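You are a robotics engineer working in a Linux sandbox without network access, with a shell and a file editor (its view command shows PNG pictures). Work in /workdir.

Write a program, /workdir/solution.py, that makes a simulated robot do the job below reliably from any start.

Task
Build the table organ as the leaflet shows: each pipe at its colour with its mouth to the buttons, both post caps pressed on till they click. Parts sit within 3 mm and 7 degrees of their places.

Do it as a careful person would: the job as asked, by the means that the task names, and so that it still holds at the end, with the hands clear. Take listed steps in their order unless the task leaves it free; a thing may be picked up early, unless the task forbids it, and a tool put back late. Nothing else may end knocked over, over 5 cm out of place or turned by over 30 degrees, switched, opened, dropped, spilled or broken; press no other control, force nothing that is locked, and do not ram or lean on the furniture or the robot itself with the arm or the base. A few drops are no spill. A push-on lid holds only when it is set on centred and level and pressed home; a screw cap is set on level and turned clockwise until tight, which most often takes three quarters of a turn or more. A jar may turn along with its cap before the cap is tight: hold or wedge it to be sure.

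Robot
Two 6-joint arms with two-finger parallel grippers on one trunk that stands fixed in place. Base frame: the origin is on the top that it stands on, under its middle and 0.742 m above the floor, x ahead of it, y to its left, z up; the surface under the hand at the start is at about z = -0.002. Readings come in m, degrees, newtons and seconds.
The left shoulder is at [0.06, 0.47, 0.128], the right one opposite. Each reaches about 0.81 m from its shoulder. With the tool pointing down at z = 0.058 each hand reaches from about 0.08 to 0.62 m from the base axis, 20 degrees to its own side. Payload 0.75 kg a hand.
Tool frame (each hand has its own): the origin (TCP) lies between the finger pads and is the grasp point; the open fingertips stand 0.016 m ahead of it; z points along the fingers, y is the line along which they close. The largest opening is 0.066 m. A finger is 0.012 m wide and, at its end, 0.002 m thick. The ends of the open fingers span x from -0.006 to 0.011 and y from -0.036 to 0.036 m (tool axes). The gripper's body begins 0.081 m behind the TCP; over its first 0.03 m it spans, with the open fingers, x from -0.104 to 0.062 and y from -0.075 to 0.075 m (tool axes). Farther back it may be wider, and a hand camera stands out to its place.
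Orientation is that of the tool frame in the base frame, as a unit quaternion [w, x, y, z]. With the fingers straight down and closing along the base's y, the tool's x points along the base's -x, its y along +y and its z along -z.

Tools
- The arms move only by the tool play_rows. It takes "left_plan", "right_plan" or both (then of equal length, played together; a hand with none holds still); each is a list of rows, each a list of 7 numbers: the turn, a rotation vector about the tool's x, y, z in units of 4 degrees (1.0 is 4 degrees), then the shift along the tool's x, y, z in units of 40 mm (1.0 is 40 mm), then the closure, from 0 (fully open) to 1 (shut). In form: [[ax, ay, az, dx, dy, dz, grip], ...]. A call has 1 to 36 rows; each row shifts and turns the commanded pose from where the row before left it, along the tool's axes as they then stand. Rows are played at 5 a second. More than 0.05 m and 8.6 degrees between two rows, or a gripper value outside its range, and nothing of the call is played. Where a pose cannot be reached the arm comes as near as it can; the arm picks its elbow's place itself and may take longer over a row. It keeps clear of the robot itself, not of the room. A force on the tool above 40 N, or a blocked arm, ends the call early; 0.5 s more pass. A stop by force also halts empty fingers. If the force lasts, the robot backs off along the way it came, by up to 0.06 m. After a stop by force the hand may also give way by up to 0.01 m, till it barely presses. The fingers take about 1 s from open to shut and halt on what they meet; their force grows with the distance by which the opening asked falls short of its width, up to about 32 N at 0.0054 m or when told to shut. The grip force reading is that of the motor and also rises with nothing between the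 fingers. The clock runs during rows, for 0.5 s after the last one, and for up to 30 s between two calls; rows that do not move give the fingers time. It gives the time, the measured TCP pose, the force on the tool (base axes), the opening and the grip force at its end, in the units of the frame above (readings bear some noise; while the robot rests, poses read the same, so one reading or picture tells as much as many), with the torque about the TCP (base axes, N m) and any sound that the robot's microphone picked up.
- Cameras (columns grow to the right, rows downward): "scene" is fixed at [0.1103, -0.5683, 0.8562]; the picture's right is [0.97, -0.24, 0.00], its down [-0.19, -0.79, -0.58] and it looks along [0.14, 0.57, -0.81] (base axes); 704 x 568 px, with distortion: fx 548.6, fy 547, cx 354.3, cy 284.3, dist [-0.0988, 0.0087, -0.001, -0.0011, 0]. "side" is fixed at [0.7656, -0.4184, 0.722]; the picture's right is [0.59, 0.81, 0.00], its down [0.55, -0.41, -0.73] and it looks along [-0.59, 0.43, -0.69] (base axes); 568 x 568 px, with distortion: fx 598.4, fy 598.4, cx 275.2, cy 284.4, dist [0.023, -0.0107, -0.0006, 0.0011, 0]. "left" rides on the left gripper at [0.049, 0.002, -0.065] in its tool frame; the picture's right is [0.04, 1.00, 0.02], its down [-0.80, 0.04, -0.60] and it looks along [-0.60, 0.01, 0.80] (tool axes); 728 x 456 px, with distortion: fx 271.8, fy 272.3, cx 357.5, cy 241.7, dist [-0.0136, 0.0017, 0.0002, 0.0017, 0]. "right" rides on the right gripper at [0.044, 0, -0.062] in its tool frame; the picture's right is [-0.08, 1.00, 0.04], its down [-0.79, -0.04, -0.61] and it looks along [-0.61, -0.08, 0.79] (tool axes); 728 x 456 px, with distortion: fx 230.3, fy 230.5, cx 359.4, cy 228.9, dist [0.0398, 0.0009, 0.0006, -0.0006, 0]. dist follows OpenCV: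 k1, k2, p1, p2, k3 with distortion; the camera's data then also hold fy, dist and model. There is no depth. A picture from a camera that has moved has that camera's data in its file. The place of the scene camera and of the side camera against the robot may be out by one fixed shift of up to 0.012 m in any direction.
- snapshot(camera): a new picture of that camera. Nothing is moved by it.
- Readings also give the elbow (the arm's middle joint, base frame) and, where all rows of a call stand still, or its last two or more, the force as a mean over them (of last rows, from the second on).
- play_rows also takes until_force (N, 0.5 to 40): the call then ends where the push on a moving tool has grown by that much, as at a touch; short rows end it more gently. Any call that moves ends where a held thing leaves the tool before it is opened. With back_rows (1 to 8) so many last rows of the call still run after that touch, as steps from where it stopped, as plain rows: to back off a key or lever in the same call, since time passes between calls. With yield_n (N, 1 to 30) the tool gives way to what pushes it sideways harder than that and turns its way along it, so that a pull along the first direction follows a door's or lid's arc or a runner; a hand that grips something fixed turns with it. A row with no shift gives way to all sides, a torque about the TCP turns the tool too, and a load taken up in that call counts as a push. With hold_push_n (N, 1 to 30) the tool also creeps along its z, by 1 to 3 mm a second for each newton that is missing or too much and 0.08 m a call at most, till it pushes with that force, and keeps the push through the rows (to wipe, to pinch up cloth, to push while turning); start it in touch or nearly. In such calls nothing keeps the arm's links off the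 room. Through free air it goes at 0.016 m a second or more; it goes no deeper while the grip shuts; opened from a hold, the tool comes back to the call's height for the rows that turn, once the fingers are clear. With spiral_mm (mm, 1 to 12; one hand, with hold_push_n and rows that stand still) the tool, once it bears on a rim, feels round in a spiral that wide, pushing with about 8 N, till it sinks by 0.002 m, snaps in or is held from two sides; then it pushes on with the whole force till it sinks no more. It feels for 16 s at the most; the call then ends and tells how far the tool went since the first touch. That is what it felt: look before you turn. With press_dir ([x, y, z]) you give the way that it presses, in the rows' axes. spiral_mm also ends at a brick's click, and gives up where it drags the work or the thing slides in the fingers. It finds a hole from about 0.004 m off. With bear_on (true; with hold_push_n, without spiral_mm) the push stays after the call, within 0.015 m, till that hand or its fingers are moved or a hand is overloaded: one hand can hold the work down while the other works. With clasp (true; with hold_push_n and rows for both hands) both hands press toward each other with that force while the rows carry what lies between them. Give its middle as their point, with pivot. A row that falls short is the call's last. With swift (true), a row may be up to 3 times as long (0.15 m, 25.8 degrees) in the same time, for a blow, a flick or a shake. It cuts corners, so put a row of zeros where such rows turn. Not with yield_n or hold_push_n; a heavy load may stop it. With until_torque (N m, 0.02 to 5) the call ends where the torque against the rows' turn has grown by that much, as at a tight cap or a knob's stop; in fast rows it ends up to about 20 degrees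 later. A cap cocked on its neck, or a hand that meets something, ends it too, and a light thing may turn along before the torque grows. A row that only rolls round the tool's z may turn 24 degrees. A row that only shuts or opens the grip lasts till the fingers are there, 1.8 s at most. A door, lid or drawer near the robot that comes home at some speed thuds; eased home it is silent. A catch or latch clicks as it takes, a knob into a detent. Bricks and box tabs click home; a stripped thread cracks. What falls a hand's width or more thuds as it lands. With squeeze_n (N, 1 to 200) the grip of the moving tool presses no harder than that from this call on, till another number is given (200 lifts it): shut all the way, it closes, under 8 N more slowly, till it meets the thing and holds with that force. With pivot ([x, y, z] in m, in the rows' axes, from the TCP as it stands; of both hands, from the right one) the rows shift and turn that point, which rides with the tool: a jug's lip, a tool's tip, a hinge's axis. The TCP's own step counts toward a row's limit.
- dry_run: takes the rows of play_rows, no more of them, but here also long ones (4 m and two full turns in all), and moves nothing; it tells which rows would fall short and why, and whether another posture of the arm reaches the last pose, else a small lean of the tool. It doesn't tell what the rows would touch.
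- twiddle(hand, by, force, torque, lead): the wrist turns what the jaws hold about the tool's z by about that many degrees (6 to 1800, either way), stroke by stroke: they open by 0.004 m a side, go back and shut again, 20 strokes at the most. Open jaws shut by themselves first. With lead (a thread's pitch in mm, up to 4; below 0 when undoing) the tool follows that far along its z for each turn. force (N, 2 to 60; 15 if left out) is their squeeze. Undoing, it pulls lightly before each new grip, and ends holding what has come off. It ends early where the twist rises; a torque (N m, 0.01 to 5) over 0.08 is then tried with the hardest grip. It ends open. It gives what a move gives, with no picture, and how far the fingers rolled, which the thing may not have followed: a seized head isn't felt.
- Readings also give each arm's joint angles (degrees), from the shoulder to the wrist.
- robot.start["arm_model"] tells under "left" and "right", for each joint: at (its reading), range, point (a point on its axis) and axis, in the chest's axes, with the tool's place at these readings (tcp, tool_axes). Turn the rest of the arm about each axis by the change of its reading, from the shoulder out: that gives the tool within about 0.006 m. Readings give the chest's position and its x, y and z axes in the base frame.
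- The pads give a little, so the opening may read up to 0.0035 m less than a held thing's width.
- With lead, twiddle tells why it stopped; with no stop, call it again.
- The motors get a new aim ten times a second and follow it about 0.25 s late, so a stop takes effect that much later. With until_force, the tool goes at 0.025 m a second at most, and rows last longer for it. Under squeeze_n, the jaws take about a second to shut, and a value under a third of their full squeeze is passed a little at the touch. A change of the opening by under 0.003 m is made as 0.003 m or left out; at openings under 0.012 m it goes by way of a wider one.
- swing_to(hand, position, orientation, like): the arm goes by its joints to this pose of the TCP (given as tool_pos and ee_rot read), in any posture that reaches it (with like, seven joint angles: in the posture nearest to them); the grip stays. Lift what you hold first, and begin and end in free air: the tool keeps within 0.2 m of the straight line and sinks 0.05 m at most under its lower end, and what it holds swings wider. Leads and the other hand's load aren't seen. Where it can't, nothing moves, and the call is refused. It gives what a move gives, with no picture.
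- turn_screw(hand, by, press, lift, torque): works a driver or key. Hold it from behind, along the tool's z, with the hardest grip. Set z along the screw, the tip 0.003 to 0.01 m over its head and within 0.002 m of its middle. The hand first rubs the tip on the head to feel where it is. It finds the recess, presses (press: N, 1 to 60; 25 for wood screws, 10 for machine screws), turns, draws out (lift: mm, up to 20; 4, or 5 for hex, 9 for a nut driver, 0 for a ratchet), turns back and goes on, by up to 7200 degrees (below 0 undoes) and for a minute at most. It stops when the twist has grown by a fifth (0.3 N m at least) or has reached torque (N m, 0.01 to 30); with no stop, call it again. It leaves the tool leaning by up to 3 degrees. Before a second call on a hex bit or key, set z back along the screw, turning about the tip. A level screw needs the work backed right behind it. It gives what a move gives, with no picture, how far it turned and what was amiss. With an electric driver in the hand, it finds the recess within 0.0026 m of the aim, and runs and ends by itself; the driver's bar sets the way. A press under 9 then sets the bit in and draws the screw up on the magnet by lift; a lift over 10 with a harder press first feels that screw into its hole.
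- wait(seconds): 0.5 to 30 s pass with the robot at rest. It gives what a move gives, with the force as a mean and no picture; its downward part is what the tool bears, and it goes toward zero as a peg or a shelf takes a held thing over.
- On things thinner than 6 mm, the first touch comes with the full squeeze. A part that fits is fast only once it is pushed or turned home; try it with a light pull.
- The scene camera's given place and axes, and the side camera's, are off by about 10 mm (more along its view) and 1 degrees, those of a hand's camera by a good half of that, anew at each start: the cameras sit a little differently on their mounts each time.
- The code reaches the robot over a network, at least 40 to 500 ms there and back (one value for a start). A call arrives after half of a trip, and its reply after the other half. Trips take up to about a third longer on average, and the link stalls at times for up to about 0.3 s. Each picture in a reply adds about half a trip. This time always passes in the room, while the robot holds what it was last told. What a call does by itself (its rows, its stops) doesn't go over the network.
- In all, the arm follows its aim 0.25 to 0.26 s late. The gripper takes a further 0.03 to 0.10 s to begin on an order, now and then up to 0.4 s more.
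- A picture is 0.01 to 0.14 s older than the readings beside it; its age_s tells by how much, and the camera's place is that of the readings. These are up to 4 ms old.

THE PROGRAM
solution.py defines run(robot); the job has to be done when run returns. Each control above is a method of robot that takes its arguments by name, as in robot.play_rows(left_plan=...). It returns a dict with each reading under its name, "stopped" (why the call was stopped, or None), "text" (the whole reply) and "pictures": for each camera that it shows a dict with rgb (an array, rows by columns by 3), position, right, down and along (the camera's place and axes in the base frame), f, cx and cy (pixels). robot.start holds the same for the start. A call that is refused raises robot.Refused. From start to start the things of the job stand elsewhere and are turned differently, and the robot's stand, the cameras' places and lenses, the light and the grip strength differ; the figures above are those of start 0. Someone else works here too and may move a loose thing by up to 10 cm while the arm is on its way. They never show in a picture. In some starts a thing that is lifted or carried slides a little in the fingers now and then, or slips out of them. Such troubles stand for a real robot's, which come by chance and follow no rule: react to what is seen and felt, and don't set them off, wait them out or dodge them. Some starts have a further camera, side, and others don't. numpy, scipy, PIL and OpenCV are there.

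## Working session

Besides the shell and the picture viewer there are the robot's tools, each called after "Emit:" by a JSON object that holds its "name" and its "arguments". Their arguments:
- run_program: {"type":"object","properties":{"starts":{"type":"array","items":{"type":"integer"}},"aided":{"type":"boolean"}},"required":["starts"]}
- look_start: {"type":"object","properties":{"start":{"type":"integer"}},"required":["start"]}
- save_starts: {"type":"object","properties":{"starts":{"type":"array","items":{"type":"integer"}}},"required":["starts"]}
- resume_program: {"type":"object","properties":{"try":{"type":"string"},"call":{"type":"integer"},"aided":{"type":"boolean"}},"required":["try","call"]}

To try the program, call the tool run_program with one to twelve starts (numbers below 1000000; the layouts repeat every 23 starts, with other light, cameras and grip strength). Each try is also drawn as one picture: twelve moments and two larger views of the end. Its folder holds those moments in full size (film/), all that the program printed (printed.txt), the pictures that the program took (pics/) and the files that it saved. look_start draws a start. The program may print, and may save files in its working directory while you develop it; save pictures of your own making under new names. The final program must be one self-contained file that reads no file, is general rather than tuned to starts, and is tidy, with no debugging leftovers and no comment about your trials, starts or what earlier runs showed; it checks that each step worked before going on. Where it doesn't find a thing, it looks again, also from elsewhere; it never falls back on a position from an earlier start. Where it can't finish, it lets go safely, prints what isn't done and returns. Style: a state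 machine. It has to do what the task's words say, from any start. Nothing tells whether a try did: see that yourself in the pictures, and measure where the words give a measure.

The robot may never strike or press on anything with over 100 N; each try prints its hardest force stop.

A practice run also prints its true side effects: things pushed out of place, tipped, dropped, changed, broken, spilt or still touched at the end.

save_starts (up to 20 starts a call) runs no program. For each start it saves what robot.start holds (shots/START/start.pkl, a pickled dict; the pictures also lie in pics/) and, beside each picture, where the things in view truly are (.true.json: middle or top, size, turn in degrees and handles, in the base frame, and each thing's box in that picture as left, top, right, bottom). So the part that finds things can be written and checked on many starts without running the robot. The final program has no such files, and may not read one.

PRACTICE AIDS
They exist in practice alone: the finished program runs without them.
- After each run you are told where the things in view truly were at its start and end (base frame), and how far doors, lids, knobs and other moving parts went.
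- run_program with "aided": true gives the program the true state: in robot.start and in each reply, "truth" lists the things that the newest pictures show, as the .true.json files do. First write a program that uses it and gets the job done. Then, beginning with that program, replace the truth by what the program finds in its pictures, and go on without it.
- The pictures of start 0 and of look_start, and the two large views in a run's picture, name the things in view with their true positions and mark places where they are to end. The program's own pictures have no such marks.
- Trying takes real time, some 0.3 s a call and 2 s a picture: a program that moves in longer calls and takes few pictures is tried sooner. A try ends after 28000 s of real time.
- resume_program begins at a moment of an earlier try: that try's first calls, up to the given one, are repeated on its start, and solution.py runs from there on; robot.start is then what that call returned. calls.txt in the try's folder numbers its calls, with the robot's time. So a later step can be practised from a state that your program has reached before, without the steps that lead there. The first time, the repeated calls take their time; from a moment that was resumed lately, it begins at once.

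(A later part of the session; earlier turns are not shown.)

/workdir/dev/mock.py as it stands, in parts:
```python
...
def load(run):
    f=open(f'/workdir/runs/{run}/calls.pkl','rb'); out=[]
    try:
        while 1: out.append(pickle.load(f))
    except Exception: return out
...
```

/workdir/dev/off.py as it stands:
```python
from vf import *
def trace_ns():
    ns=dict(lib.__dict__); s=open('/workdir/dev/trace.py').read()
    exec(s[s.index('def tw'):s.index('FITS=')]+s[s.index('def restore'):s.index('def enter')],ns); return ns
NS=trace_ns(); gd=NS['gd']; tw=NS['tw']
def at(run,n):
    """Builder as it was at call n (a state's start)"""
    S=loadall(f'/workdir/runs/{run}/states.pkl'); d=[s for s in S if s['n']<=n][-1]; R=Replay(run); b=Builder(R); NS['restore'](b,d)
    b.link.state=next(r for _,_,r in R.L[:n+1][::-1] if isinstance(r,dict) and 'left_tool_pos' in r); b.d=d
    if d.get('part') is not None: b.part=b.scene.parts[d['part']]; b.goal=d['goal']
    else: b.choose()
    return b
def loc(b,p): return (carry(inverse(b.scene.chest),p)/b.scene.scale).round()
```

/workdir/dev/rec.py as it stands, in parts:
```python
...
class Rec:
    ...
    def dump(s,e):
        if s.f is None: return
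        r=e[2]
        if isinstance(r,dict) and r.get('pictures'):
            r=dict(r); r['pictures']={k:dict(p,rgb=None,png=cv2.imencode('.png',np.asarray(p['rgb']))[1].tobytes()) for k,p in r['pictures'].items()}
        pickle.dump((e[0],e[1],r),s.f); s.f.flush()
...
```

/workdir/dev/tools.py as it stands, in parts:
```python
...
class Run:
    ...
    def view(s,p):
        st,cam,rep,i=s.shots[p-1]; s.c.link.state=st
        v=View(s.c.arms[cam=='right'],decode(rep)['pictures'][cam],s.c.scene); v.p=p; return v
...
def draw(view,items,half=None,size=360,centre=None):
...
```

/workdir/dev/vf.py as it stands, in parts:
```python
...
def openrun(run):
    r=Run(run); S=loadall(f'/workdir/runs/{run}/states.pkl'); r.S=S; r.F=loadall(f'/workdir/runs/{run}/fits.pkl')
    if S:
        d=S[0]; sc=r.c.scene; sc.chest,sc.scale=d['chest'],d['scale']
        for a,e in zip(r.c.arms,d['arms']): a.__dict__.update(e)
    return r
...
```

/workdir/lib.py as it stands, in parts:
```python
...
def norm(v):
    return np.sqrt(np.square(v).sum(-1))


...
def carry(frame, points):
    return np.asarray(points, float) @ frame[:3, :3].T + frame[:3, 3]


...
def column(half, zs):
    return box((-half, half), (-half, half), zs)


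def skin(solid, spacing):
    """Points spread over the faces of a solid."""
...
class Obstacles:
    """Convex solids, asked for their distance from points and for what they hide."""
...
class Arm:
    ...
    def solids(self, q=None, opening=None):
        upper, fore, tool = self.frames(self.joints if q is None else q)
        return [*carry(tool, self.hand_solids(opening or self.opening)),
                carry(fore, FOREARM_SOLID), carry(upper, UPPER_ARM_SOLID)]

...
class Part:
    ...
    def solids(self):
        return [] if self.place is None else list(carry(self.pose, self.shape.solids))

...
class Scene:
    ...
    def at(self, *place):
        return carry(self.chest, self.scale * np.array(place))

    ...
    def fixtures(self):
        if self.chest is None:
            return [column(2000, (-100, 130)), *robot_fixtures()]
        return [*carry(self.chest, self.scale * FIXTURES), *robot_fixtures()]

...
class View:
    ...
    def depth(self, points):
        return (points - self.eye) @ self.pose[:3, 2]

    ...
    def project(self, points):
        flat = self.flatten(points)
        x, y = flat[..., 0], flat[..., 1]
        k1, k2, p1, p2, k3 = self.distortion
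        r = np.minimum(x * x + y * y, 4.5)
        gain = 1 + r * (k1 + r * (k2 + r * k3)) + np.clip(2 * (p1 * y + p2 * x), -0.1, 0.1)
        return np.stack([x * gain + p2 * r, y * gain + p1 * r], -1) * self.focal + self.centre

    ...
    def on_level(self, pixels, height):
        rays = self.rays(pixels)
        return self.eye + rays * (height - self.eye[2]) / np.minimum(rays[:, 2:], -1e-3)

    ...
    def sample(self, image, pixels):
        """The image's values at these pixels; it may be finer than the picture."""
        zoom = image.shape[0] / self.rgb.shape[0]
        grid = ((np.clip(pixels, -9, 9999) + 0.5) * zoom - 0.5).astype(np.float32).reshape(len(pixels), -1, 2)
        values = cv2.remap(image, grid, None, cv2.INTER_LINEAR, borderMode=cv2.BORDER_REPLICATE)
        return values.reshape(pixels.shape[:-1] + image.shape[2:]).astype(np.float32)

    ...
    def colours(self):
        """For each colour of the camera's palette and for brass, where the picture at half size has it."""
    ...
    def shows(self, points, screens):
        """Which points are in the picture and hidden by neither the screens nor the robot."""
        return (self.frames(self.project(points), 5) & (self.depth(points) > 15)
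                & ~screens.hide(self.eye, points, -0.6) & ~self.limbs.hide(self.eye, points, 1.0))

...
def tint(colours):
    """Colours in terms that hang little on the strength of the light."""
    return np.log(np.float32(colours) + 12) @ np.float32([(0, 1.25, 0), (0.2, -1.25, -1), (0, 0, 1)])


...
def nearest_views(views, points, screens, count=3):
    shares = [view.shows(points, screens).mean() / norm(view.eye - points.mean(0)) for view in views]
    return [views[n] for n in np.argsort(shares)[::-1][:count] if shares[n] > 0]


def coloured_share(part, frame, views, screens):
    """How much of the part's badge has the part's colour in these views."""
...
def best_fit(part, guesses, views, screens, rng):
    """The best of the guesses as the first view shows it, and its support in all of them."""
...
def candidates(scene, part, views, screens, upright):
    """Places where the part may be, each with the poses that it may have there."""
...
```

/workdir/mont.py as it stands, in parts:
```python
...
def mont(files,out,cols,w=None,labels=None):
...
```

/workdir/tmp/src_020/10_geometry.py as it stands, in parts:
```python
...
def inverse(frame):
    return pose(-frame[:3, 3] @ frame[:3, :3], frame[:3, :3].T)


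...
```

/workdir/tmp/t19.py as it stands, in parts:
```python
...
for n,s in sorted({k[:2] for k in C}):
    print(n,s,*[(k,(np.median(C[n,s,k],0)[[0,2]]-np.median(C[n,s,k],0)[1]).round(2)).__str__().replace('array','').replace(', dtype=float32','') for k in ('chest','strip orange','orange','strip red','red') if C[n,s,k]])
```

Emit:
{"name": "run_program", "arguments": {"starts": [37,40,24,26,28,33,38,42,35,41], "aided": true}}

```text
start 37: the program ran to its end; ended at 2123 s after 1026 calls; force stops 0; side effects: none; picture: runs/022_start37/film.png
truly, at the start (base frame, m): pipe rack middle [0.246, 0.002, 0.019], turned 88.0 degrees; red tipped pipe middle [0.409, -0.263, 0.097], turned 85.0 degrees; organ button middle [0.376, 0.196, 0.025], turned -47.0 degrees; orange tipped pipe middle [0.4, -0.368, 0.088], turned 85.0 degrees; organ button middle [0.414, 0.221, 0.025], turned 159.0 degrees; yellow tipped pipe middle [0.464, 0.348, 0.081], turned -1.0 degrees; organ button middle [0.403, 0.274, 0.025], turned -167.0 degrees; green tipped pipe middle [0.405, -0.315, 0.077], turned 85.0 degrees; organ button middle [0.406, 0.369, 0.025], turned -46.0 degrees; teal tipped pipe middle [0.459, 0.295, 0.071], turned 85.0 degrees; organ button middle [0.382, -0.223, 0.025], turned 163.0 degrees; blue tipped pipe middle [0.45, 0.19, 0.065], turned 88.0 degrees; organ button middle [0.325, -0.27, 0.025], turned -174.0 degrees; purple tipped pipe middle [0.414, -0.21, 0.06], turned 178.0 degrees; organ button middle [0.38, -0.279, 0.025], turned 65.0 degrees; white tipped pipe middle [0.455, 0.243, 0.058], turned -89.0 degrees
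truly, at the end (base frame, m): pipe rack middle [0.398, -0.004, 0.107], turned 85.0 degrees; red tipped pipe middle [0.406, 0.092, 0.129], turned -95.0 degrees; organ button middle [0.334, 0.042, 0.053], turned -18.0 degrees; orange tipped pipe middle [0.404, 0.064, 0.12], turned -95.0 degrees; organ button middle [0.339, 0.097, 0.053], turned 85.0 degrees; yellow tipped pipe middle [0.402, 0.037, 0.113], turned -95.0 degrees; organ button middle [0.332, 0.014, 0.053], turned 131.0 degrees; green tipped pipe middle [0.399, 0.01, 0.109], turned -95.0 degrees; organ button middle [0.336, 0.07, 0.053], turned -105.0 degrees; teal tipped pipe middle [0.397, -0.019, 0.102], turned -95.0 degrees; organ button middle [0.326, -0.068, 0.053], turned -180.0 degrees; blue tipped pipe middle [0.395, -0.046, 0.097], turned -95.0 degrees; organ button middle [0.33, -0.014, 0.053], turned 96.0 degrees; purple tipped pipe middle [0.392, -0.074, 0.092], turned -95.0 degrees; organ button middle [0.328, -0.041, 0.053], turned 80.0 degrees; white tipped pipe middle [0.39, -0.102, 0.089], turned -95.0 degrees
Setback: the brass cap was not seen in its place
Setback: the teal pipe was not seen in its place
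Setback: the teal pipe was not seen in its place
Setback: the right arm was stopped: stopped in row 7 (right hand): the held thing left the tool; the commanded pose is now the measured one
The organ is built.

start 40: the program ran to its end; ended at 2122 s after 866 calls; force stops 0; side effects: none; picture: runs/022_start40/film.png
truly, at the start (base frame, m): pipe rack middle [0.227, -0.028, 0.014], turned 99.0 degrees; red tipped pipe middle [0.473, -0.311, 0.096], turned 99.0 degrees; organ button middle [0.347, 0.171, 0.021], turned -71.0 degrees; orange tipped pipe middle [0.481, -0.365, 0.086], turned 99.0 degrees; organ button middle [0.311, 0.249, 0.021], turned -31.0 degrees; yellow tipped pipe middle [0.392, 0.209, 0.079], turned -75.0 degrees; organ button middle [0.229, 0.28, 0.021], turned -89.0 degrees; green tipped pipe middle [0.366, 0.371, 0.075], turned -75.0 degrees; organ button middle [0.302, 0.354, 0.021], turned 24.0 degrees; teal tipped pipe middle [0.456, -0.203, 0.068], turned 105.0 degrees; organ button middle [0.43, -0.173, 0.021], turned -134.0 degrees; blue tipped pipe middle [0.464, -0.257, 0.063], turned -177.0 degrees; organ button middle [0.4, -0.239, 0.021], turned 175.0 degrees; purple tipped pipe middle [0.383, 0.263, 0.057], turned 15.0 degrees; organ button middle [0.405, -0.33, 0.021], turned -48.0 degrees; white tipped pipe middle [0.375, 0.317, 0.055], turned 99.0 degrees
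truly, at the end (base frame, m): pipe rack middle [0.39, 0.0, 0.105], turned 99.0 degrees; red tipped pipe middle [0.375, 0.1, 0.128], turned -81.0 degrees; organ button middle [0.306, 0.089, 0.049], turned -23.0 degrees; orange tipped pipe middle [0.379, 0.071, 0.119], turned -81.0 degrees; organ button middle [0.314, 0.032, 0.049], turned 93.0 degrees; yellow tipped pipe middle [0.383, 0.043, 0.112], turned -81.0 degrees; organ button middle [0.319, 0.004, 0.049], turned 76.0 degrees; green tipped pipe middle [0.388, 0.014, 0.108], turned -81.0 degrees; organ button middle [0.31, 0.061, 0.049], turned -173.0 degrees; teal tipped pipe middle [0.392, -0.014, 0.101], turned -82.0 degrees; organ button middle [0.336, -0.11, 0.049], turned -178.0 degrees; blue tipped pipe middle [0.396, -0.042, 0.096], turned -81.0 degrees; organ button middle [0.328, -0.052, 0.049], turned 87.0 degrees; purple tipped pipe middle [0.401, -0.071, 0.09], turned -81.0 degrees; organ button middle [0.323, -0.024, 0.049], turned -64.0 degrees; white tipped pipe middle [0.405, -0.1, 0.087], turned -81.0 degrees
The organ is built.

start 24: the program ran to its end; ended at 2524 s after 1094 calls; force stops 0; side effects: none; picture: runs/022_start24/film.png
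truly, at the start (base frame, m): pipe rack middle [0.236, -0.04, 0.018], turned 85.0 degrees; red tipped pipe middle [0.431, -0.404, 0.098], turned -82.0 degrees; organ button middle [0.35, 0.179, 0.024], turned -50.0 degrees; orange tipped pipe middle [0.407, 0.33, 0.089], turned 7.0 degrees; organ button middle [0.27, 0.237, 0.024], turned -169.0 degrees; yellow tipped pipe middle [0.429, -0.35, 0.082], turned 92.0 degrees; organ button middle [0.352, 0.289, 0.024], turned -105.0 degrees; green tipped pipe middle [0.426, -0.242, 0.078], turned -4.0 degrees; organ button middle [0.262, 0.378, 0.017], turned -139.0 degrees; teal tipped pipe middle [0.41, 0.222, 0.071], turned 92.0 degrees; organ button middle [0.364, -0.273, 0.024], turned -137.0 degrees; blue tipped pipe middle [0.412, 0.168, 0.066], turned -90.0 degrees; organ button middle [0.365, -0.317, 0.024], turned 141.0 degrees; purple tipped pipe middle [0.408, 0.276, 0.061], turned 92.0 degrees; organ button middle [0.345, -0.355, 0.024], turned -100.0 degrees; white tipped pipe middle [0.427, -0.296, 0.058], turned -92.0 degrees
truly, at the end (base frame, m): pipe rack middle [0.384, -0.036, 0.108], turned 91.0 degrees; red tipped pipe middle [0.382, 0.063, 0.131], turned -89.0 degrees; organ button middle [0.314, 0.033, 0.053], turned -65.0 degrees; orange tipped pipe middle [0.382, 0.035, 0.122], turned -88.0 degrees; organ button middle [0.315, -0.024, 0.053], turned -5.0 degrees; yellow tipped pipe middle [0.382, 0.007, 0.114], turned -89.0 degrees; organ button middle [0.314, 0.005, 0.053], turned 149.0 degrees; green tipped pipe middle [0.383, -0.022, 0.11], turned -89.0 degrees; organ button middle [0.316, -0.137, 0.053], turned 147.0 degrees; teal tipped pipe middle [0.384, -0.051, 0.104], turned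 -89.0 degrees; organ button middle [0.313, 0.062, 0.053], turned 102.0 degrees; blue tipped pipe middle [0.384, -0.078, 0.098], turned -89.0 degrees; organ button middle [0.316, -0.08, 0.053], turned -129.0 degrees; purple tipped pipe middle [0.385, -0.107, 0.093], turned -89.0 degrees; organ button middle [0.315, -0.051, 0.053], turned 139.0 degrees; white tipped pipe middle [0.386, -0.135, 0.09], turned -88.0 degrees
Setback: the brass cap was not seen in its place
Setback: the brass cap was not seen in its place
Setback: the purple pipe could not be made out at its seat
Setback: the purple pipe could not be made out at its seat
Setback: the purple pipe could not be made out at its seat
Setback: the purple pipe was not seen in its place
Setback: the white button was not seen in its place
The organ is built.

start 26: the program ran to its end; ended at 3602 s after 2238 calls; force stops 0; side effects: none; picture: runs/022_start26/film.png
truly, at the start (base frame, m): pipe rack middle [0.256, -0.052, 0.01], turned 98.0 degrees; red tipped pipe middle [0.411, 0.294, 0.088], turned 0.0 degrees; organ button middle [0.317, 0.179, 0.016], turned -28.0 degrees; orange tipped pipe middle [0.406, 0.347, 0.08], turned 96.0 degrees; organ button middle [0.377, 0.2, 0.016], turned 41.0 degrees; yellow tipped pipe middle [0.416, 0.242, 0.073], turned 96.0 degrees; organ button middle [0.275, 0.241, 0.016], turned -133.0 degrees; green tipped pipe middle [0.473, -0.315, 0.069], turned -169.0 degrees; organ button middle [0.37, 0.363, 0.016], turned -87.0 degrees; teal tipped pipe middle [0.478, -0.367, 0.062], turned -169.0 degrees; organ button middle [0.38, -0.207, 0.016], turned 111.0 degrees; blue tipped pipe middle [0.468, -0.263, 0.057], turned -78.0 degrees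; organ button middle [0.398, -0.286, 0.016], turned 85.0 degrees; purple tipped pipe middle [0.462, -0.21, 0.052], turned -87.0 degrees; organ button middle [0.368, -0.326, 0.016], turned 109.0 degrees; white tipped pipe middle [0.422, 0.19, 0.049], turned 3.0 degrees
truly, at the end (base frame, m): pipe rack middle [0.411, -0.014, 0.098], turned 96.0 degrees; red tipped pipe middle [0.411, 0.294, 0.088], turned 0.0 degrees; organ button middle [0.317, 0.179, 0.016], turned -28.0 degrees; orange tipped pipe middle [0.406, 0.347, 0.08], turned 96.0 degrees; organ button middle [0.377, 0.2, 0.016], turned 41.0 degrees; yellow tipped pipe middle [0.416, 0.242, 0.073], turned 96.0 degrees; organ button middle [0.275, 0.241, 0.016], turned -133.0 degrees; green tipped pipe middle [0.473, -0.315, 0.069], turned -169.0 degrees; organ button middle [0.37, 0.363, 0.016], turned -87.0 degrees; teal tipped pipe middle [0.478, -0.367, 0.062], turned -169.0 degrees; organ button middle [0.38, -0.207, 0.016], turned 111.0 degrees; blue tipped pipe middle [0.468, -0.263, 0.057], turned -78.0 degrees; organ button middle [0.398, -0.286, 0.016], turned 85.0 degrees; purple tipped pipe middle [0.462, -0.21, 0.052], turned -87.0 degrees; organ button middle [0.368, -0.326, 0.016], turned 109.0 degrees; white tipped pipe middle [0.422, 0.19, 0.049], turned 3.0 degrees
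Setback: the brass cap was not found
Setback: the brass cap was not found
Setback: the brass cap was not found
Setback: the brass cap was not found
Setback: the brass cap was not found
Setback: the brass cap was not found
Setback: the brass cap was not found
Setback: the brass cap was not found
Setback: the brass cap was not found
Setback: the brass cap was not found
Setback: the brass cap was not found
Setback: the brass cap was not found
Setback: the brass cap was not found
Setback: the brass cap was not found
ttr(self.robot, control)(**arguments)
                 ~~~~~~~~~~~~~~~~~~~~~~~~~~~~^^^^^^^^^^^^^
  File "solution.py", line 2357, in call
    if Rec.t>globals().get('TMAX',1e9): raise RuntimeError('time up')
                                        ^^^^^^^^^^^^^^^^^^^^^^^^^^^^^
RuntimeError: time up

start 28: the program ran to its end; ended at 1788 s after 866 calls; force stops 0; side effects: none; picture: runs/022_start28/film.png
truly, at the start (base frame, m): pipe rack middle [0.232, -0.058, 0.01], turned 104.0 degrees; red tipped pipe middle [0.447, -0.267, 0.091], turned -169.0 degrees; organ button middle [0.327, 0.175, 0.017], turned -124.0 degrees; orange tipped pipe middle [0.383, 0.195, 0.082], turned -76.0 degrees; organ button middle [0.293, 0.23, 0.017], turned 92.0 degrees; yellow tipped pipe middle [0.462, -0.374, 0.075], turned -88.0 degrees; organ button middle [0.308, 0.273, 0.017], turned 72.0 degrees; green tipped pipe middle [0.361, 0.355, 0.07], turned 14.0 degrees; organ button middle [0.309, 0.311, 0.017], turned -67.0 degrees; teal tipped pipe middle [0.369, 0.302, 0.064], turned -76.0 degrees; organ button middle [0.372, -0.202, 0.017], turned 137.0 degrees; blue tipped pipe middle [0.376, 0.249, 0.058], turned 12.0 degrees;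 organ button middle [0.34, -0.281, 0.017], turned 156.0 degrees; purple tipped pipe middle [0.454, -0.32, 0.053], turned 98.0 degrees; organ button middle [0.392, -0.282, 0.017], turned -101.0 degrees; white tipped pipe middle [0.44, -0.213, 0.05], turned 104.0 degrees
truly, at the end (base frame, m): pipe rack middle [0.376, -0.012, 0.101], turned -81.0 degrees; red tipped pipe middle [0.362, 0.087, 0.123], turned -81.0 degrees; organ button middle [0.294, 0.076, 0.045], turned 159.0 degrees; orange tipped pipe middle [0.366, 0.058, 0.114], turned -81.0 degrees; organ button middle [0.306, -0.008, 0.045], turned 31.0 degrees; yellow tipped pipe middle [0.37, 0.031, 0.107], turned -81.0 degrees; organ button middle [0.302, 0.02, 0.045], turned -17.0 degrees; green tipped pipe middle [0.374, 0.002, 0.103], turned -82.0 degrees; organ button middle [0.298, 0.048, 0.045], turned -141.0 degrees; teal tipped pipe middle [0.378, -0.026, 0.096], turned -81.0 degrees; organ button middle [0.319, -0.092, 0.045], turned 47.0 degrees; blue tipped pipe middle [0.382, -0.054, 0.091], turned -81.0 degrees; organ button middle [0.311, -0.036, 0.045], turned -144.0 degrees; purple tipped pipe middle [0.387, -0.082, 0.085], turned -81.0 degrees; organ button middle [0.314, -0.065, 0.045], turned -25.0 degrees; white tipped pipe middle [0.391, -0.11, 0.083], turned -81.0 degrees
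Setback: the fingers missed the brass cap
Setback: the right arm did not follow
Setback: the right arm did not follow
The organ is built.

start 33: the program ran to its end; ended at 1827 s after 855 calls; force stops 0; side effects: none; picture: runs/022_start33/film.png
truly, at the start (base frame, m): pipe rack middle [0.248, -0.045, 0.016], turned 92.0 degrees; red tipped pipe middle [0.447, -0.293, 0.095], turned 93.0 degrees; organ button middle [0.314, 0.154, 0.023], turned 89.0 degrees; orange tipped pipe middle [0.413, 0.265, 0.086], turned 2.0 degrees; organ button middle [0.259, 0.205, 0.023], turned 8.0 degrees; yellow tipped pipe middle [0.416, 0.213, 0.079], turned -175.0 degrees; organ button middle [0.379, 0.246, 0.023], turned -166.0 degrees; green tipped pipe middle [0.419, 0.16, 0.075], turned 88.0 degrees; organ button middle [0.375, 0.325, 0.023], turned -175.0 degrees; teal tipped pipe middle [0.444, -0.241, 0.069], turned 93.0 degrees; organ button middle [0.364, -0.265, 0.023], turned 149.0 degrees; blue tipped pipe middle [0.454, -0.398, 0.063], turned 93.0 degrees; organ button middle [0.342, -0.3, 0.023], turned -114.0 degrees; purple tipped pipe middle [0.41, 0.318, 0.058], turned 9.0 degrees; organ button middle [0.382, -0.298, 0.023], turned 132.0 degrees; white tipped pipe middle [0.45, -0.346, 0.055], turned 99.0 degrees
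truly, at the end (base frame, m): pipe rack middle [0.397, -0.043, 0.104], turned 94.0 degrees; red tipped pipe middle [0.391, 0.054, 0.126], turned -86.0 degrees; organ button middle [0.327, -0.006, 0.05], turned 179.0 degrees; orange tipped pipe middle [0.393, 0.026, 0.118], turned -86.0 degrees; organ button middle [0.329, -0.034, 0.05], turned -36.0 degrees; yellow tipped pipe middle [0.394, -0.002, 0.111], turned -86.0 degrees; organ button middle [0.326, 0.022, 0.05], turned 178.0 degrees; green tipped pipe middle [0.396, -0.029, 0.107], turned -86.0 degrees; organ button middle [0.324, 0.049, 0.05], turned 111.0 degrees; teal tipped pipe middle [0.397, -0.057, 0.1], turned -86.0 degrees; organ button middle [0.334, -0.117, 0.05], turned 29.0 degrees; blue tipped pipe middle [0.4, -0.085, 0.095], turned -86.0 degrees; organ button middle [0.331, -0.062, 0.05], turned 156.0 degrees; purple tipped pipe middle [0.401, -0.113, 0.09], turned -86.0 degrees; organ button middle [0.333, -0.089, 0.05], turned 42.0 degrees; white tipped pipe middle [0.403, -0.14, 0.087], turned -86.0 degrees
The organ is built.

start 38: the program ran to its end; ended at 1878 s after 940 calls; force stops 0; side effects: none; picture: runs/022_start38/film.png
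truly, at the start (base frame, m): pipe rack middle [0.252, -0.045, 0.011], turned 86.0 degrees; red tipped pipe middle [0.421, -0.303, 0.087], turned 1.0 degrees; organ button middle [0.369, 0.169, 0.017], turned 57.0 degrees; orange tipped pipe middle [0.415, -0.405, 0.078], turned 86.0 degrees; organ button middle [0.42, 0.214, 0.017], turned -42.0 degrees; yellow tipped pipe middle [0.451, 0.137, 0.072], turned 86.0 degrees; organ button middle [0.356, 0.246, 0.017], turned -94.0 degrees; green tipped pipe middle [0.458, 0.239, 0.068], turned 86.0 degrees; organ button middle [0.318, 0.322, 0.017], turned 37.0 degrees; teal tipped pipe middle [0.418, -0.354, 0.061], turned -2.0 degrees; organ button middle [0.349, -0.245, 0.017], turned 81.0 degrees; blue tipped pipe middle [0.454, 0.188, 0.056], turned 86.0 degrees; organ button middle [0.384, -0.286, 0.017], turned -145.0 degrees; purple tipped pipe middle [0.461, 0.29, 0.051], turned 179.0 degrees; organ button middle [0.36, -0.368, 0.017], turned 23.0 degrees; white tipped pipe middle [0.425, -0.252, 0.049], turned 2.0 degrees
truly, at the end (base frame, m): pipe rack middle [0.409, -0.054, 0.096], turned 86.0 degrees; red tipped pipe middle [0.414, 0.04, 0.118], turned -94.0 degrees; organ button middle [0.346, -0.009, 0.044], turned 163.0 degrees; orange tipped pipe middle [0.413, 0.013, 0.109], turned -94.0 degrees; organ button middle [0.349, 0.044, 0.044], turned -120.0 degrees; yellow tipped pipe middle [0.411, -0.014, 0.102], turned -94.0 degrees; organ button middle [0.344, -0.037, 0.044], turned 55.0 degrees; green tipped pipe middle [0.409, -0.041, 0.098], turned -94.0 degrees; organ button middle [0.348, 0.017, 0.044], turned -173.0 degrees; teal tipped pipe middle [0.408, -0.068, 0.092], turned -94.0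 degrees; organ button middle [0.341, -0.091, 0.044], turned -24.0 degrees; blue tipped pipe middle [0.406, -0.095, 0.087], turned -94.0 degrees; organ button middle [0.339, -0.118, 0.044], turned -84.0 degrees; purple tipped pipe middle [0.404, -0.121, 0.082], turned -94.0 degrees; organ button middle [0.342, -0.064, 0.044], turned 77.0 degrees; white tipped pipe middle [0.402, -0.149, 0.079], turned -93.0 degrees
The organ is built.

start 42: the program ran to its end; ended at 1850 s after 926 calls; force stops 0; side effects: none; picture: runs/022_start42/film.png
truly, at the start (base frame, m): pipe rack middle [0.275, 0.018, 0.01], turned 83.0 degrees; red tipped pipe middle [0.445, -0.216, 0.087], turned 84.0 degrees; organ button middle [0.44, 0.194, 0.016], turned -29.0 degrees; orange tipped pipe middle [0.435, -0.321, 0.079], turned -90.0 degrees; organ button middle [0.413, 0.235, 0.016], turned -150.0 degrees; yellow tipped pipe middle [0.43, -0.373, 0.072], turned -90.0 degrees; organ button middle [0.344, 0.283, 0.016], turned 96.0 degrees; green tipped pipe middle [0.49, 0.233, 0.068], turned -9.0 degrees; organ button middle [0.407, 0.424, 0.008], turned -144.0 degrees; teal tipped pipe middle [0.501, 0.337, 0.061], turned 84.0 degrees; organ button middle [0.341, -0.206, 0.016], turned 76.0 degrees; blue tipped pipe middle [0.44, -0.269, 0.056], turned 88.0 degrees; organ button middle [0.383, -0.265, 0.016], turned -122.0 degrees; purple tipped pipe middle [0.485, 0.181, 0.051], turned 84.0 degrees; organ button middle [0.364, -0.316, 0.016], turned -50.0 degrees; white tipped pipe middle [0.496, 0.285, 0.048], turned 84.0 degrees
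truly, at the end (base frame, m): pipe rack middle [0.435, -0.012, 0.097], turned 85.0 degrees; red tipped pipe middle [0.444, 0.084, 0.119], turned -95.0 degrees; organ button middle [0.375, 0.063, 0.043], turned 60.0 degrees; orange tipped pipe middle [0.441, 0.057, 0.11], turned -95.0 degrees; organ button middle [0.373, 0.035, 0.043], turned -61.0 degrees; yellow tipped pipe middle [0.439, 0.029, 0.103], turned -95.0 degrees; organ button middle [0.37, 0.008, 0.043], turned 37.0 degrees; green tipped pipe middle [0.436, 0.002, 0.099], turned -95.0 degrees; organ button middle [0.378, 0.09, 0.043], turned 53.0 degrees; teal tipped pipe middle [0.434, -0.026, 0.093], turned -95.0 degrees; organ button middle [0.362, -0.075, 0.043], turned -31.0 degrees; blue tipped pipe middle [0.431, -0.054, 0.087], turned -94.0 degrees; organ button middle [0.365, -0.047, 0.043], turned 120.0 degrees; purple tipped pipe middle [0.428, -0.081, 0.082], turned -96.0 degrees; organ button middle [0.367, -0.019, 0.043], turned 70.0 degrees; white tipped pipe middle [0.425, -0.108, 0.08], turned -95.0 degrees
Setback: the white button was not seen in its place
Setback: the white button cannot be taken where it is
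The organ is built.

start 35: the program ran to its end; ended at 1806 s after 888 calls; force stops 0; side effects: none; picture: runs/022_start35/film.png
truly, at the start (base frame, m): pipe rack middle [0.269, 0.016, 0.013], turned 89.0 degrees; red tipped pipe middle [0.459, -0.336, 0.091], turned 88.0 degrees; organ button middle [0.36, 0.22, 0.019], turned 37.0 degrees; orange tipped pipe middle [0.466, 0.376, 0.082], turned 89.0 degrees; organ button middle [0.36, 0.273, 0.019], turned -91.0 degrees; yellow tipped pipe middle [0.46, -0.284, 0.076], turned -96.0 degrees; organ button middle [0.318, 0.344, 0.019], turned -71.0 degrees; green tipped pipe middle [0.465, 0.324, 0.072], turned -96.0 degrees; organ button middle [0.388, 0.408, 0.019], turned 59.0 degrees; teal tipped pipe middle [0.461, -0.18, 0.065], turned 89.0 degrees; organ button middle [0.338, -0.144, 0.019], turned 12.0 degrees; blue tipped pipe middle [0.465, 0.272, 0.06], turned 89.0 degrees; organ button middle [0.356, -0.231, 0.019], turned -54.0 degrees; purple tipped pipe middle [0.464, 0.219, 0.055], turned 89.0 degrees; organ button middle [0.337, -0.284, 0.019], turned -26.0 degrees; white tipped pipe middle [0.46, -0.232, 0.052], turned 174.0 degrees
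truly, at the end (base frame, m): pipe rack middle [0.43, 0.02, 0.101], turned 89.0 degrees; red tipped pipe middle [0.431, 0.116, 0.123], turned -91.0 degrees; organ button middle [0.364, 0.088, 0.047], turned 158.0 degrees; orange tipped pipe middle [0.431, 0.088, 0.114], turned -91.0 degrees; organ button middle [0.364, 0.061, 0.047], turned 30.0 degrees; yellow tipped pipe middle [0.43, 0.061, 0.107], turned -90.0 degrees; organ button middle [0.364, 0.034, 0.047], turned 79.0 degrees; green tipped pipe middle [0.43, 0.033, 0.103], turned -91.0 degrees; organ button middle [0.364, 0.116, 0.047], turned 104.0 degrees; teal tipped pipe middle [0.43, 0.005, 0.096], turned -91.0 degrees; organ button middle [0.362, -0.077, 0.047], turned -4.0 degrees; blue tipped pipe middle [0.43, -0.022, 0.091], turned -91.0 degrees; organ button middle [0.363, -0.021, 0.047], turned -161.0 degrees; purple tipped pipe middle [0.43, -0.049, 0.086], turned -91.0 degrees; organ button middle [0.363, 0.006, 0.047], turned -144.0 degrees; white tipped pipe middle [0.429, -0.077, 0.083], turned -91.0 degrees
The organ is built.

start 41: the program ran to its end; ended at 2227 s after 1033 calls; force stops 0; side effects: none; picture: runs/022_start41/film.png
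truly, at the start (base frame, m): pipe rack middle [0.237, -0.028, 0.013], turned 92.0 degrees; red tipped pipe middle [0.43, -0.217, 0.09], turned -82.0 degrees; organ button middle [0.356, 0.173, 0.019], turned -8.0 degrees; orange tipped pipe middle [0.416, 0.174, 0.081], turned -90.0 degrees; organ button middle [0.289, 0.224, 0.019], turned -66.0 degrees; yellow tipped pipe middle [0.432, -0.269, 0.074], turned 92.0 degrees; organ button middle [0.357, 0.246, 0.019], turned 112.0 degrees; green tipped pipe middle [0.436, -0.371, 0.07], turned 92.0 degrees; organ button middle [0.336, 0.341, 0.019], turned -87.0 degrees; teal tipped pipe middle [0.412, 0.277, 0.064], turned 94.0 degrees; organ button middle [0.328, -0.221, 0.019], turned 152.0 degrees; blue tipped pipe middle [0.41, 0.328, 0.059], turned 93.0 degrees; organ button middle [0.392, -0.246, 0.019], turned 178.0 degrees; purple tipped pipe middle [0.414, 0.225, 0.054], turned 92.0 degrees; organ button middle [0.314, -0.316, 0.019], turned 32.0 degrees; white tipped pipe middle [0.434, -0.32, 0.051], turned 92.0 degrees
truly, at the end (base frame, m): pipe rack middle [0.386, -0.022, 0.099], turned 93.0 degrees; red tipped pipe middle [0.382, 0.072, 0.12], turned -87.0 degrees; organ button middle [0.317, 0.042, 0.046], turned 127.0 degrees; orange tipped pipe middle [0.383, 0.046, 0.112], turned -87.0 degrees; organ button middle [0.321, -0.012, 0.046], turned 68.0 degrees; yellow tipped pipe middle [0.384, 0.019, 0.105], turned -87.0 degrees; organ button middle [0.319, 0.015, 0.046], turned 52.0 degrees; green tipped pipe middle [0.386, -0.008, 0.101], turned -87.0 degrees; organ button middle [0.336, 0.342, 0.019], turned -87.0 degrees; teal tipped pipe middle [0.387, -0.036, 0.095], turned -87.0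 degrees; organ button middle [0.316, 0.069, 0.046], turned 32.0 degrees; blue tipped pipe middle [0.388, -0.063, 0.09], turned -87.0 degrees; organ button middle [0.325, -0.093, 0.046], turned -125.0 degrees; purple tipped pipe middle [0.391, -0.089, 0.084], turned -87.0 degrees; organ button middle [0.322, -0.039, 0.046], turned 136.0 degrees; white tipped pipe middle [0.392, -0.116, 0.082], turned -87.0 degrees
Setback: the white button cannot be taken where it is
Setback: the white button was not seen in its place
Setback: the white button was not seen in its place
Setback: the white button cannot be taken where it is
Setback: the white button cannot be taken where it is
Setback: the white button cannot be taken where it is
Setback: the white button cannot be taken where it is
Setback: the white button cannot be taken where it is
Setback: the white button cannot be taken where it is
Setback: the white button cannot be taken where it is
Setback: the white button cannot be taken where it is
Not done: button 8
```

```bash
cd /workdir; grep -E "spot brass|confirm" runs/022_start26/log.txt | grep -v NO | head -12 | awk '{$2="";print}' | cut -c1-120; echo; grep -E "spot white button" runs/022_start41/log.txt | head -30 | awk '{$2="";print}' | cut -c1-120;  grep -B6 -m1 "cannot be taken" runs/022_start41/log.txt | cut -c1-130; grep "confirm" runs/022_start41/log.txt | tail -16 | awk '{$2="";print}' | cut -c1-120; ./py dev/vf.py 022_start26 3 500 29:f 34:f 47:f 48:f 49:f 50:f
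```

```text
159  p49 confirm True [ 0.68 -0.13 -1.13] [-0.02 -0.65 -0. ] [-164.27 -23.9 -37.31]

116  p36 spot white button True [ -34. -328. -44.] [-0.03 -0.02 1. ]
116  p36 spot white button True [-33. 211. -44.] [0.05 0.03 1. ]
116  p36 spot white button True [-99. 269. -45.] [ 0. -0.02 1. ]
116  p36 spot white button True [-24. 291. -45.] [-0.04 -0.04 1. ]
116  p36 spot white button True [ -94. -310. -43.] [ 0.01 -0.03 1. ]
116  p36 spot white button True [ -76. -212. -45.] [-0.02 0.03 1. ]
116  p36 spot white button True [ -7. -239. -44.] [-0. 0.01 1. ]
116  p36 spot white button True [ -40. -566. -45.] [-0.01 0.04 1. ]
847  p253 spot white button True NO
847  p253 spot white button False [ -33. -582. -37.] [-0.12 0.99 0.05]
893  p265 spot white button True NO
893  p265 spot white button False [ -57. -558. -34.] [ 0.83 -0.56 -0. ]
922  p274 spot white button True NO
922  p274 spot white button False NO
925  p275 spot white button True NO
925  p275 spot white button False NO
928  p276 spot white button True NO
928  p276 spot white button False NO
931  p277 spot white button True NO
931  p277 spot white button False NO
934  p278 spot white button True NO
934  p278 spot white button False NO
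937  p279 spot white button True NO
937  p279 spot white button False NO
940  p280 spot white button True NO
940  p280 spot white button False NO
943  p281 spot white button True NO
943  p281 spot white button False NO
946  p282 spot white button True NO
946  p282 spot white button False NO
 829 1820.3 p247   travel r 4 [ 17.  10. 126. -50.  68. 134.] err [ 0.21 -0.26  1.17]
 830 1820.3 p248 confirm True [  5.45 -92.78  -6.2 ] [-163.46   47.83   -2.99] [ -41.09 -667.08  -13.35]
 830 1820.3 p248 STATE pick button 8 cpu 130
 830 1820.3 p248 SETBACK chain no way was found to bring the white button to its seat
 830 1820.3 p248 SETBACK chain no way was found to bring the white button to its seat
 830 1820.3 p248 SETBACK chain no way was found to bring the white button to its seat
 830 1820.3 p248 SETBACK pick the white button cannot be taken where it is
887  p263 confirm False [0. 0. 0.] [0. 0. 0.] [ -31.17 -583.99 -47.9 ]
896  p266 confirm False [0. 0. 0.] [0. 0. 0.] [ -56.59 -558.4 -34.26]
899  p267 confirm True [ 10.2 -11.91 -1. ] [ -7.03 -11.3 161.62] [ -20.43 -598.87 -35.93]
906  p269 confirm True [-8.37 19.57 11.41] [127.39 102.02 -62.79] [ -50.43 -546.63 -24.21]
913  p271 confirm False [0. 0. 0.] [0. 0. 0.] [ -50.43 -546.63 -24.21]
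916  p272 confirm False [0. 0. 0.] [0. 0. 0.] [ -50.43 -546.63 -24.21]
960  p286 confirm False [0. 0. 0.] [0. 0. 0.] [-352.53 29.57 50.85]
963  p287 confirm False [0. 0. 0.] [0. 0. 0.] [-352.53 29.57 50.85]
974  p290 confirm True [ 3. -29.83 -19.16] [ 4.13 -83.08 6.55] [84.6 97.97 6.49]
981  p292 confirm False [0. 0. 0.] [0. 0. 0.] [84.6 97.97 6.49]
984  p293 confirm True [-12.66 0.5 7.3 ] [ 10.05 9.63 119.6 ] [ 42.66 115.98 15.57]
991  p295 confirm True [10.56 -0.98 0.21] [ -3.25 -3.64 -59.4 ] [ 72.77 114.3 14.7 ]
998  p297 confirm False [0. 0. 0.] [0. 0. 0.] [ 72.77 114.3 14.7 ]
1001  p298 confirm True [-6.47 -0.73 -4.53] [-2.19 1.28 2.07] [ 65.15 114.16 9.01]
1008  p300 confirm True [-0.01 4.1 -2.05] [ 1.33 -0.78 -1.32] [ 65.8 118.39 7.31]
1015  p302 confirm True [-4.41 -0.26 -3.11] [-0.83 0.61 2.01] [ 60.45 118.66 3.65]
```

View /workdir/tmp/m.png

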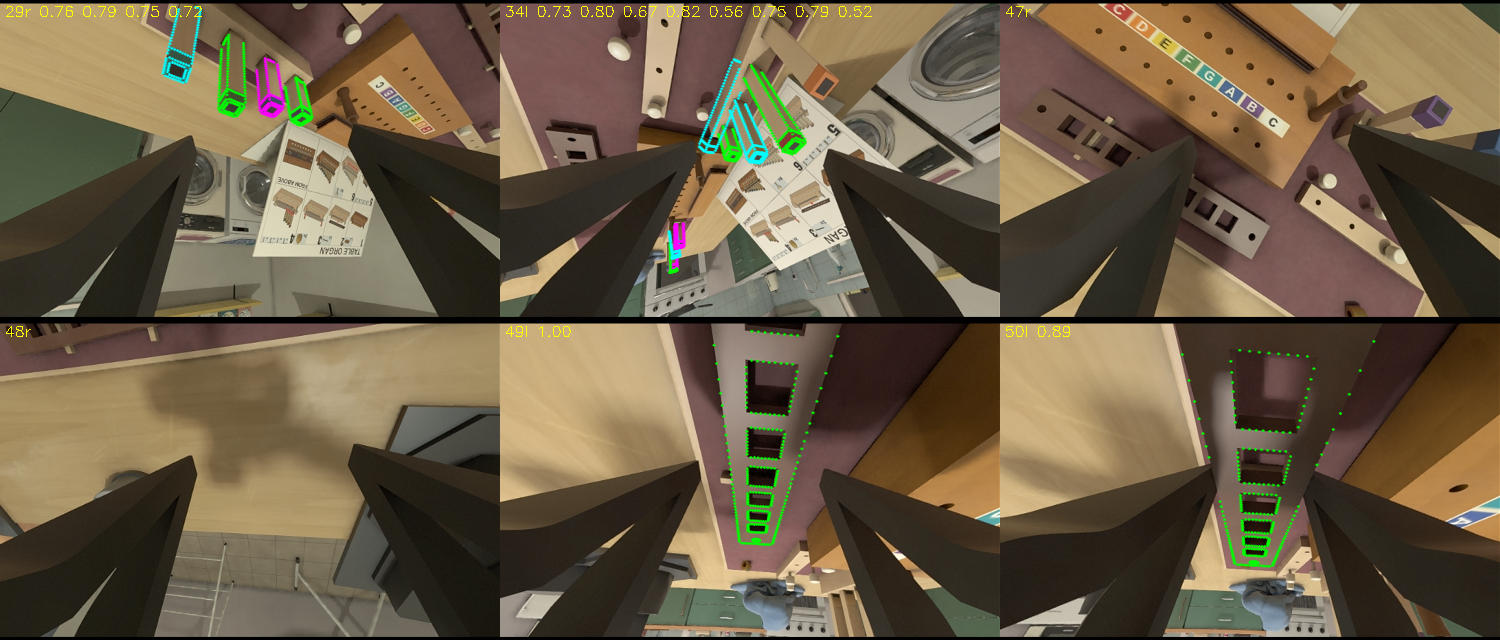

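```bash
cd /workdir; grep -h "spot brass" runs/018_start3/log.txt | head -3; cat > dev/zoom.py <<'EOF'
# zoom.py run half_mm from to x,y,z ... : crops round chest-frame points in all views that show them
from vf import *
r=openrun(sys.argv[1]); half=float(sys.argv[2]); sc=r.c.scene; ims=[]; lab=[]; scr=Obstacles(sc.fixtures())
for a in sys.argv[5:]:
    P=sc.at(*map(float,a.split(','))); k=0
    for p in range(int(sys.argv[3]),int(sys.argv[4])+1):
        v=r.view(p)
        if v.shows(P[None],scr)[0] and norm(v.eye-P)<420 and k<16:
            ims.append(draw(v,[],half*v.focal[0]/v.depth(P),160,v.project(P))); lab.append('%d%s %.0f'%(p,v.arm.side[0],norm(v.eye-P))); k+=1
mont(ims,'/workdir/tmp/m.png',8,None,lab)
EOF
cat > tmp/t33.py <<'EOF'
from vf import *
r=openrun('022_start26'); sc=r.c.scene; v=r.view(47); print(carry(inverse(sc.chest),v.on_level([[513,443]],sc.at(0,0,-35)[2]))/sc.scale)
EOF
./py tmp/t33.py
```

```text
 118  233.6 p36  spot brass cap False [-165.  317.  -33.] [ 0.46  0.89 -0.05] 
 118  233.6 p36  spot brass cap False [-171. -323.  -32.] [ 0.6  -0.8  -0.04] 
[[-160.69 -320.7   -35.  ]]
```

```bash
cd /workdir; ./py dev/zoom.py 022_start26 35 24 90 -165,317,-35 -165,-321,-35
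```

```text
(no output)
```

View /workdir/tmp/m.png

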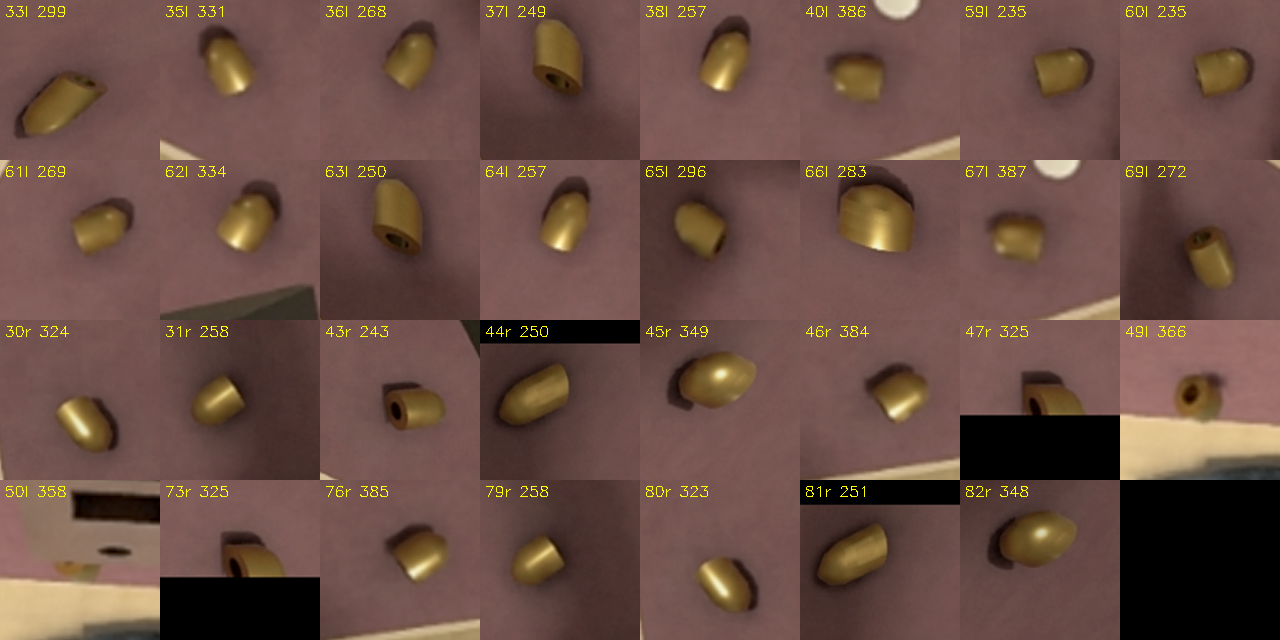

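```bash
cd /workdir; cat > tmp/t34.py <<'EOF'
from vf import *
import glob
D={}
for run in sys.argv[2:]:
    r=openrun(run); sc=r.c.scene; caps=[p[0] for p in r.S[1]['parts'][9:11]]
    if run=='022_start26': pts=[sc.at(-165,317,-35),sc.at(-166,-321,-35)]
    else: pts=[carry(c,10*Z) for c in caps if c is not None]
    scr=Obstacles(sc.fixtures()); last=r.S[1]['pics']
    for a in r.c.arms:
        C=[]
        for p in range(25,last+1):
            if r.shots[p-1][1]!=a.side: continue
            v=r.view(p)
            for P in pts:
                if v.shows(P[None],scr)[0] and norm(v.eye-P)<400: C.append(np.median(v.sample(v.rgb,v.project(P+skin(column(3,(-3,3)),3))),0))
        if C: D[run,a.side]=dict({k:np.median(s,0) for k,s in a.palette.items()},brass=np.median(C,0),all=C)
pickle.dump(D,open(sys.argv[1],'wb'))
EOF
./py tmp/t34.py tmp/c1.pkl $(cd runs; ls -d 018_start{1,3,5,10,15,19} 019*) & ./py tmp/t34.py tmp/c2.pkl $(cd runs; ls -d 020* 022*); wait
cat > tmp/t35.py <<'EOF'
from vf import *
D={**pickle.load(open('tmp/c1.pkl','rb')),**pickle.load(open('tmp/c2.pkl','rb'))}
def hs(c,w):
    c=c/w*w.mean(); return '%3.0f/%2.0f/%3.0f'%(60*(c[1]-c[2])/(c[0]-min(c[1:])+1e-6),100*(1-c.min()/c.max()),c.max())
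print('run         brass      chest      yellow     wood       orange     mat   white')
for (run,s),d in D.items():
    if s=='left' or run.endswith('26'): print(run[9:].ljust(3),s[0],*[hs(d[k],d['white']) if k in d else '-' for k in('brass','chest','yellow','wood')],d['mat'].astype(int),d['white'].astype(int))
EOF
./py tmp/t35.py
```

```text
run         brass      chest      yellow     wood       orange     mat   white
1   l  40/80/108  24/63/162  45/72/199  29/42/140 [73 43 40] [220 218 197]
10  l  40/61/173  23/53/155  46/63/201  38/46/121 [76 51 43] [223 224 204]
15  l  32/74/104  21/60/192  44/69/239  30/49/198 [109  64  51] [255 251 213]
19  l  41/82/113  27/57/160  48/68/200  39/36/173 [91 59 54] [225 218 200]
3   l  36/68/111  25/57/161  48/68/206  31/34/167 [95 61 60] [242 235 210]
5   l  36/67/160  22/54/172  45/66/223  36/40/135 [70 48 40] [253 250 214]
0   l  37/72/111  30/64/142  50/74/176  26/33/122 [93 56 48] [215 207 166]
11  l  43/63/140  29/58/144  49/66/187  42/35/142 [71 52 40] [204 217 186]
2   l  42/76/108  30/65/158  51/78/201  39/37/154 [87 55 48] [235 220 205]
4   l  43/59/185  27/63/174  46/74/218  29/37/182 [108  60  55] [255 233 201]
6   l  42/71/142  31/64/158  50/72/202  37/28/182 [80 57 48] [223 230 210]
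7   l  41/65/178  30/60/185  49/69/237  36/37/227 [111  73  67] [255 254 236]
8   l  45/68/167  31/60/180  50/65/230  42/34/201 [92 63 55] [253 254 233]
9   l  42/77/108  26/59/173  47/70/219  35/42/144 [106  64  55] [242 237 205]
12  l  39/77/151  28/62/183  48/64/224  31/34/230 [129  77  76] [245 235 219]
13  l  39/78/ 90  29/65/133  49/75/174  43/35/164 [86 53 49] [199 182 177]
14  l  39/63/106  26/58/169  47/68/219  35/37/179 [102  69  56] [255 249 207]
16  l  35/82/109  26/60/169  46/68/211  32/34/160 [72 38 37] [244 219 200]
17  l  37/64/134  26/56/162  47/67/214  35/37/162 [101  65  56] [251 230 194]
18  l  40/43/179  22/61/148  44/76/190  29/27/109 [77 52 48] [203 205 178]
24  l  36/65/116  27/55/196  48/62/251  36/36/201 [84 53 50] [255 255 246]
26  l  31/53/ 86  31/64/159  51/74/206  31/30/155 [91 58 55] [235 227 201]
26  r  24/54/ 66  28/64/136  48/74/175  29/29/174 [82 53 49] [206 203 167]
28  l  37/72/166  25/61/201  46/67/242  35/47/163 [86 52 44] [254 255 228]
33  l  39/76/115  30/60/159  50/66/202  33/44/127 [78 51 48] [211 218 214]
35  l  39/75/131  25/58/180  46/67/218  38/32/207 [108  62  60] [241 220 205]
37  l  38/69/106  22/57/158  44/68/207  37/37/177 [92 61 58] [213 216 208]
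38  l  39/76/150  31/58/218  56/54/256  39/39/199 [102  72  65] [252 255 254]
40  l  37/76/111  24/60/176  46/73/223  39/36/167 [93 63 58] [241 239 225]
41  l  39/53/158  24/54/160  45/65/207  38/39/191 [110  73  60] [220 220 209]
42  l  40/76/ 99  28/59/159  48/68/203  41/39/181 [92 60 49] [241 232 202]
```

```bash
cd /workdir; cat > tmp/t36.py <<'EOF'
from off import *
run='022_start26'; r=openrun(run); b=at(run,r.S[1]['n']); sc=b.scene; p=sc.parts[9]
V=[r.view(k) for k in range(27,49)]; scr=Obstacles(sc.solids([p]))
for pts,g in candidates(sc,p,V,scr,False):
    N=nearest_views(V,pts,scr); f,s=best_fit(p,g,N,scr,b.rng); print(loc(b,pts[0]),[v.p for v in N],round(s,2),round(coloured_share(p,f,N,scr),2))
for k,P in ((35,(-165,317,-35)),(36,(-165,317,-35)),(37,(-165,317,-35)),(31,(-165,-321,-35)),(43,(-165,-321,-35)),(44,(-165,-321,-35))):
    v=r.view(k); c=v.project(sc.at(*P)).astype(int); pal={n:np.median(s,0) for n,s in v.arm.palette.items()}
    w=v.rgb[c[1]-14:c[1]+15,c[0]-14:c[0]+15].reshape(-1,3); t=tint(w); o=np.argsort(t[:,2])[:120]
    print(k,np.median(w[o],0),np.median(t[o],0)[1:],*[(n,tint(pal[n])[1:]) for n in('chest','yellow','wood','mat')],v.colours['brass'][c[1]//2-7:c[1]//2+8,c[0]//2-7:c[0]//2+8].sum())
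EOF
./py tmp/t36.py | sed 's/array//g; s/, dtype=float32//g'
```

```text
35 [105.   76.   29.5] [ 0.36 -0.76] ('chest', ([ 0.48, -0.67])) ('yellow', ([ 0.18, -1.2 ])) ('wood', ([ 0.22, -0.29])) ('mat', ([ 0.47, -0.05])) 0
36 [93.  67.  24.5] [ 0.36 -0.76] ('chest', ([ 0.48, -0.67])) ('yellow', ([ 0.18, -1.2 ])) ('wood', ([ 0.22, -0.29])) ('mat', ([ 0.47, -0.05])) 0
37 [92.  63.5 21. ] [ 0.42 -0.82] ('chest', ([ 0.48, -0.67])) ('yellow', ([ 0.18, -1.2 ])) ('wood', ([ 0.22, -0.29])) ('mat', ([ 0.47, -0.05])) 0
31 [89.5 64.  24. ] [ 0.36 -0.76] ('chest', ([ 0.49, -0.67])) ('yellow', ([ 0.2 , -1.19])) ('wood', ([ 0.21, -0.34])) ('mat', ([ 0.46, -0.06])) 0
43 [79. 55. 19.] [ 0.39 -0.75] ('chest', ([ 0.49, -0.67])) ('yellow', ([ 0.2 , -1.19])) ('wood', ([ 0.21, -0.34])) ('mat', ([ 0.46, -0.06])) 0
44 [84. 59. 21.] [ 0.36 -0.75] ('chest', ([ 0.49, -0.67])) ('yellow', ([ 0.2 , -1.19])) ('wood', ([ 0.21, -0.34])) ('mat', ([ 0.46, -0.06])) 0
```

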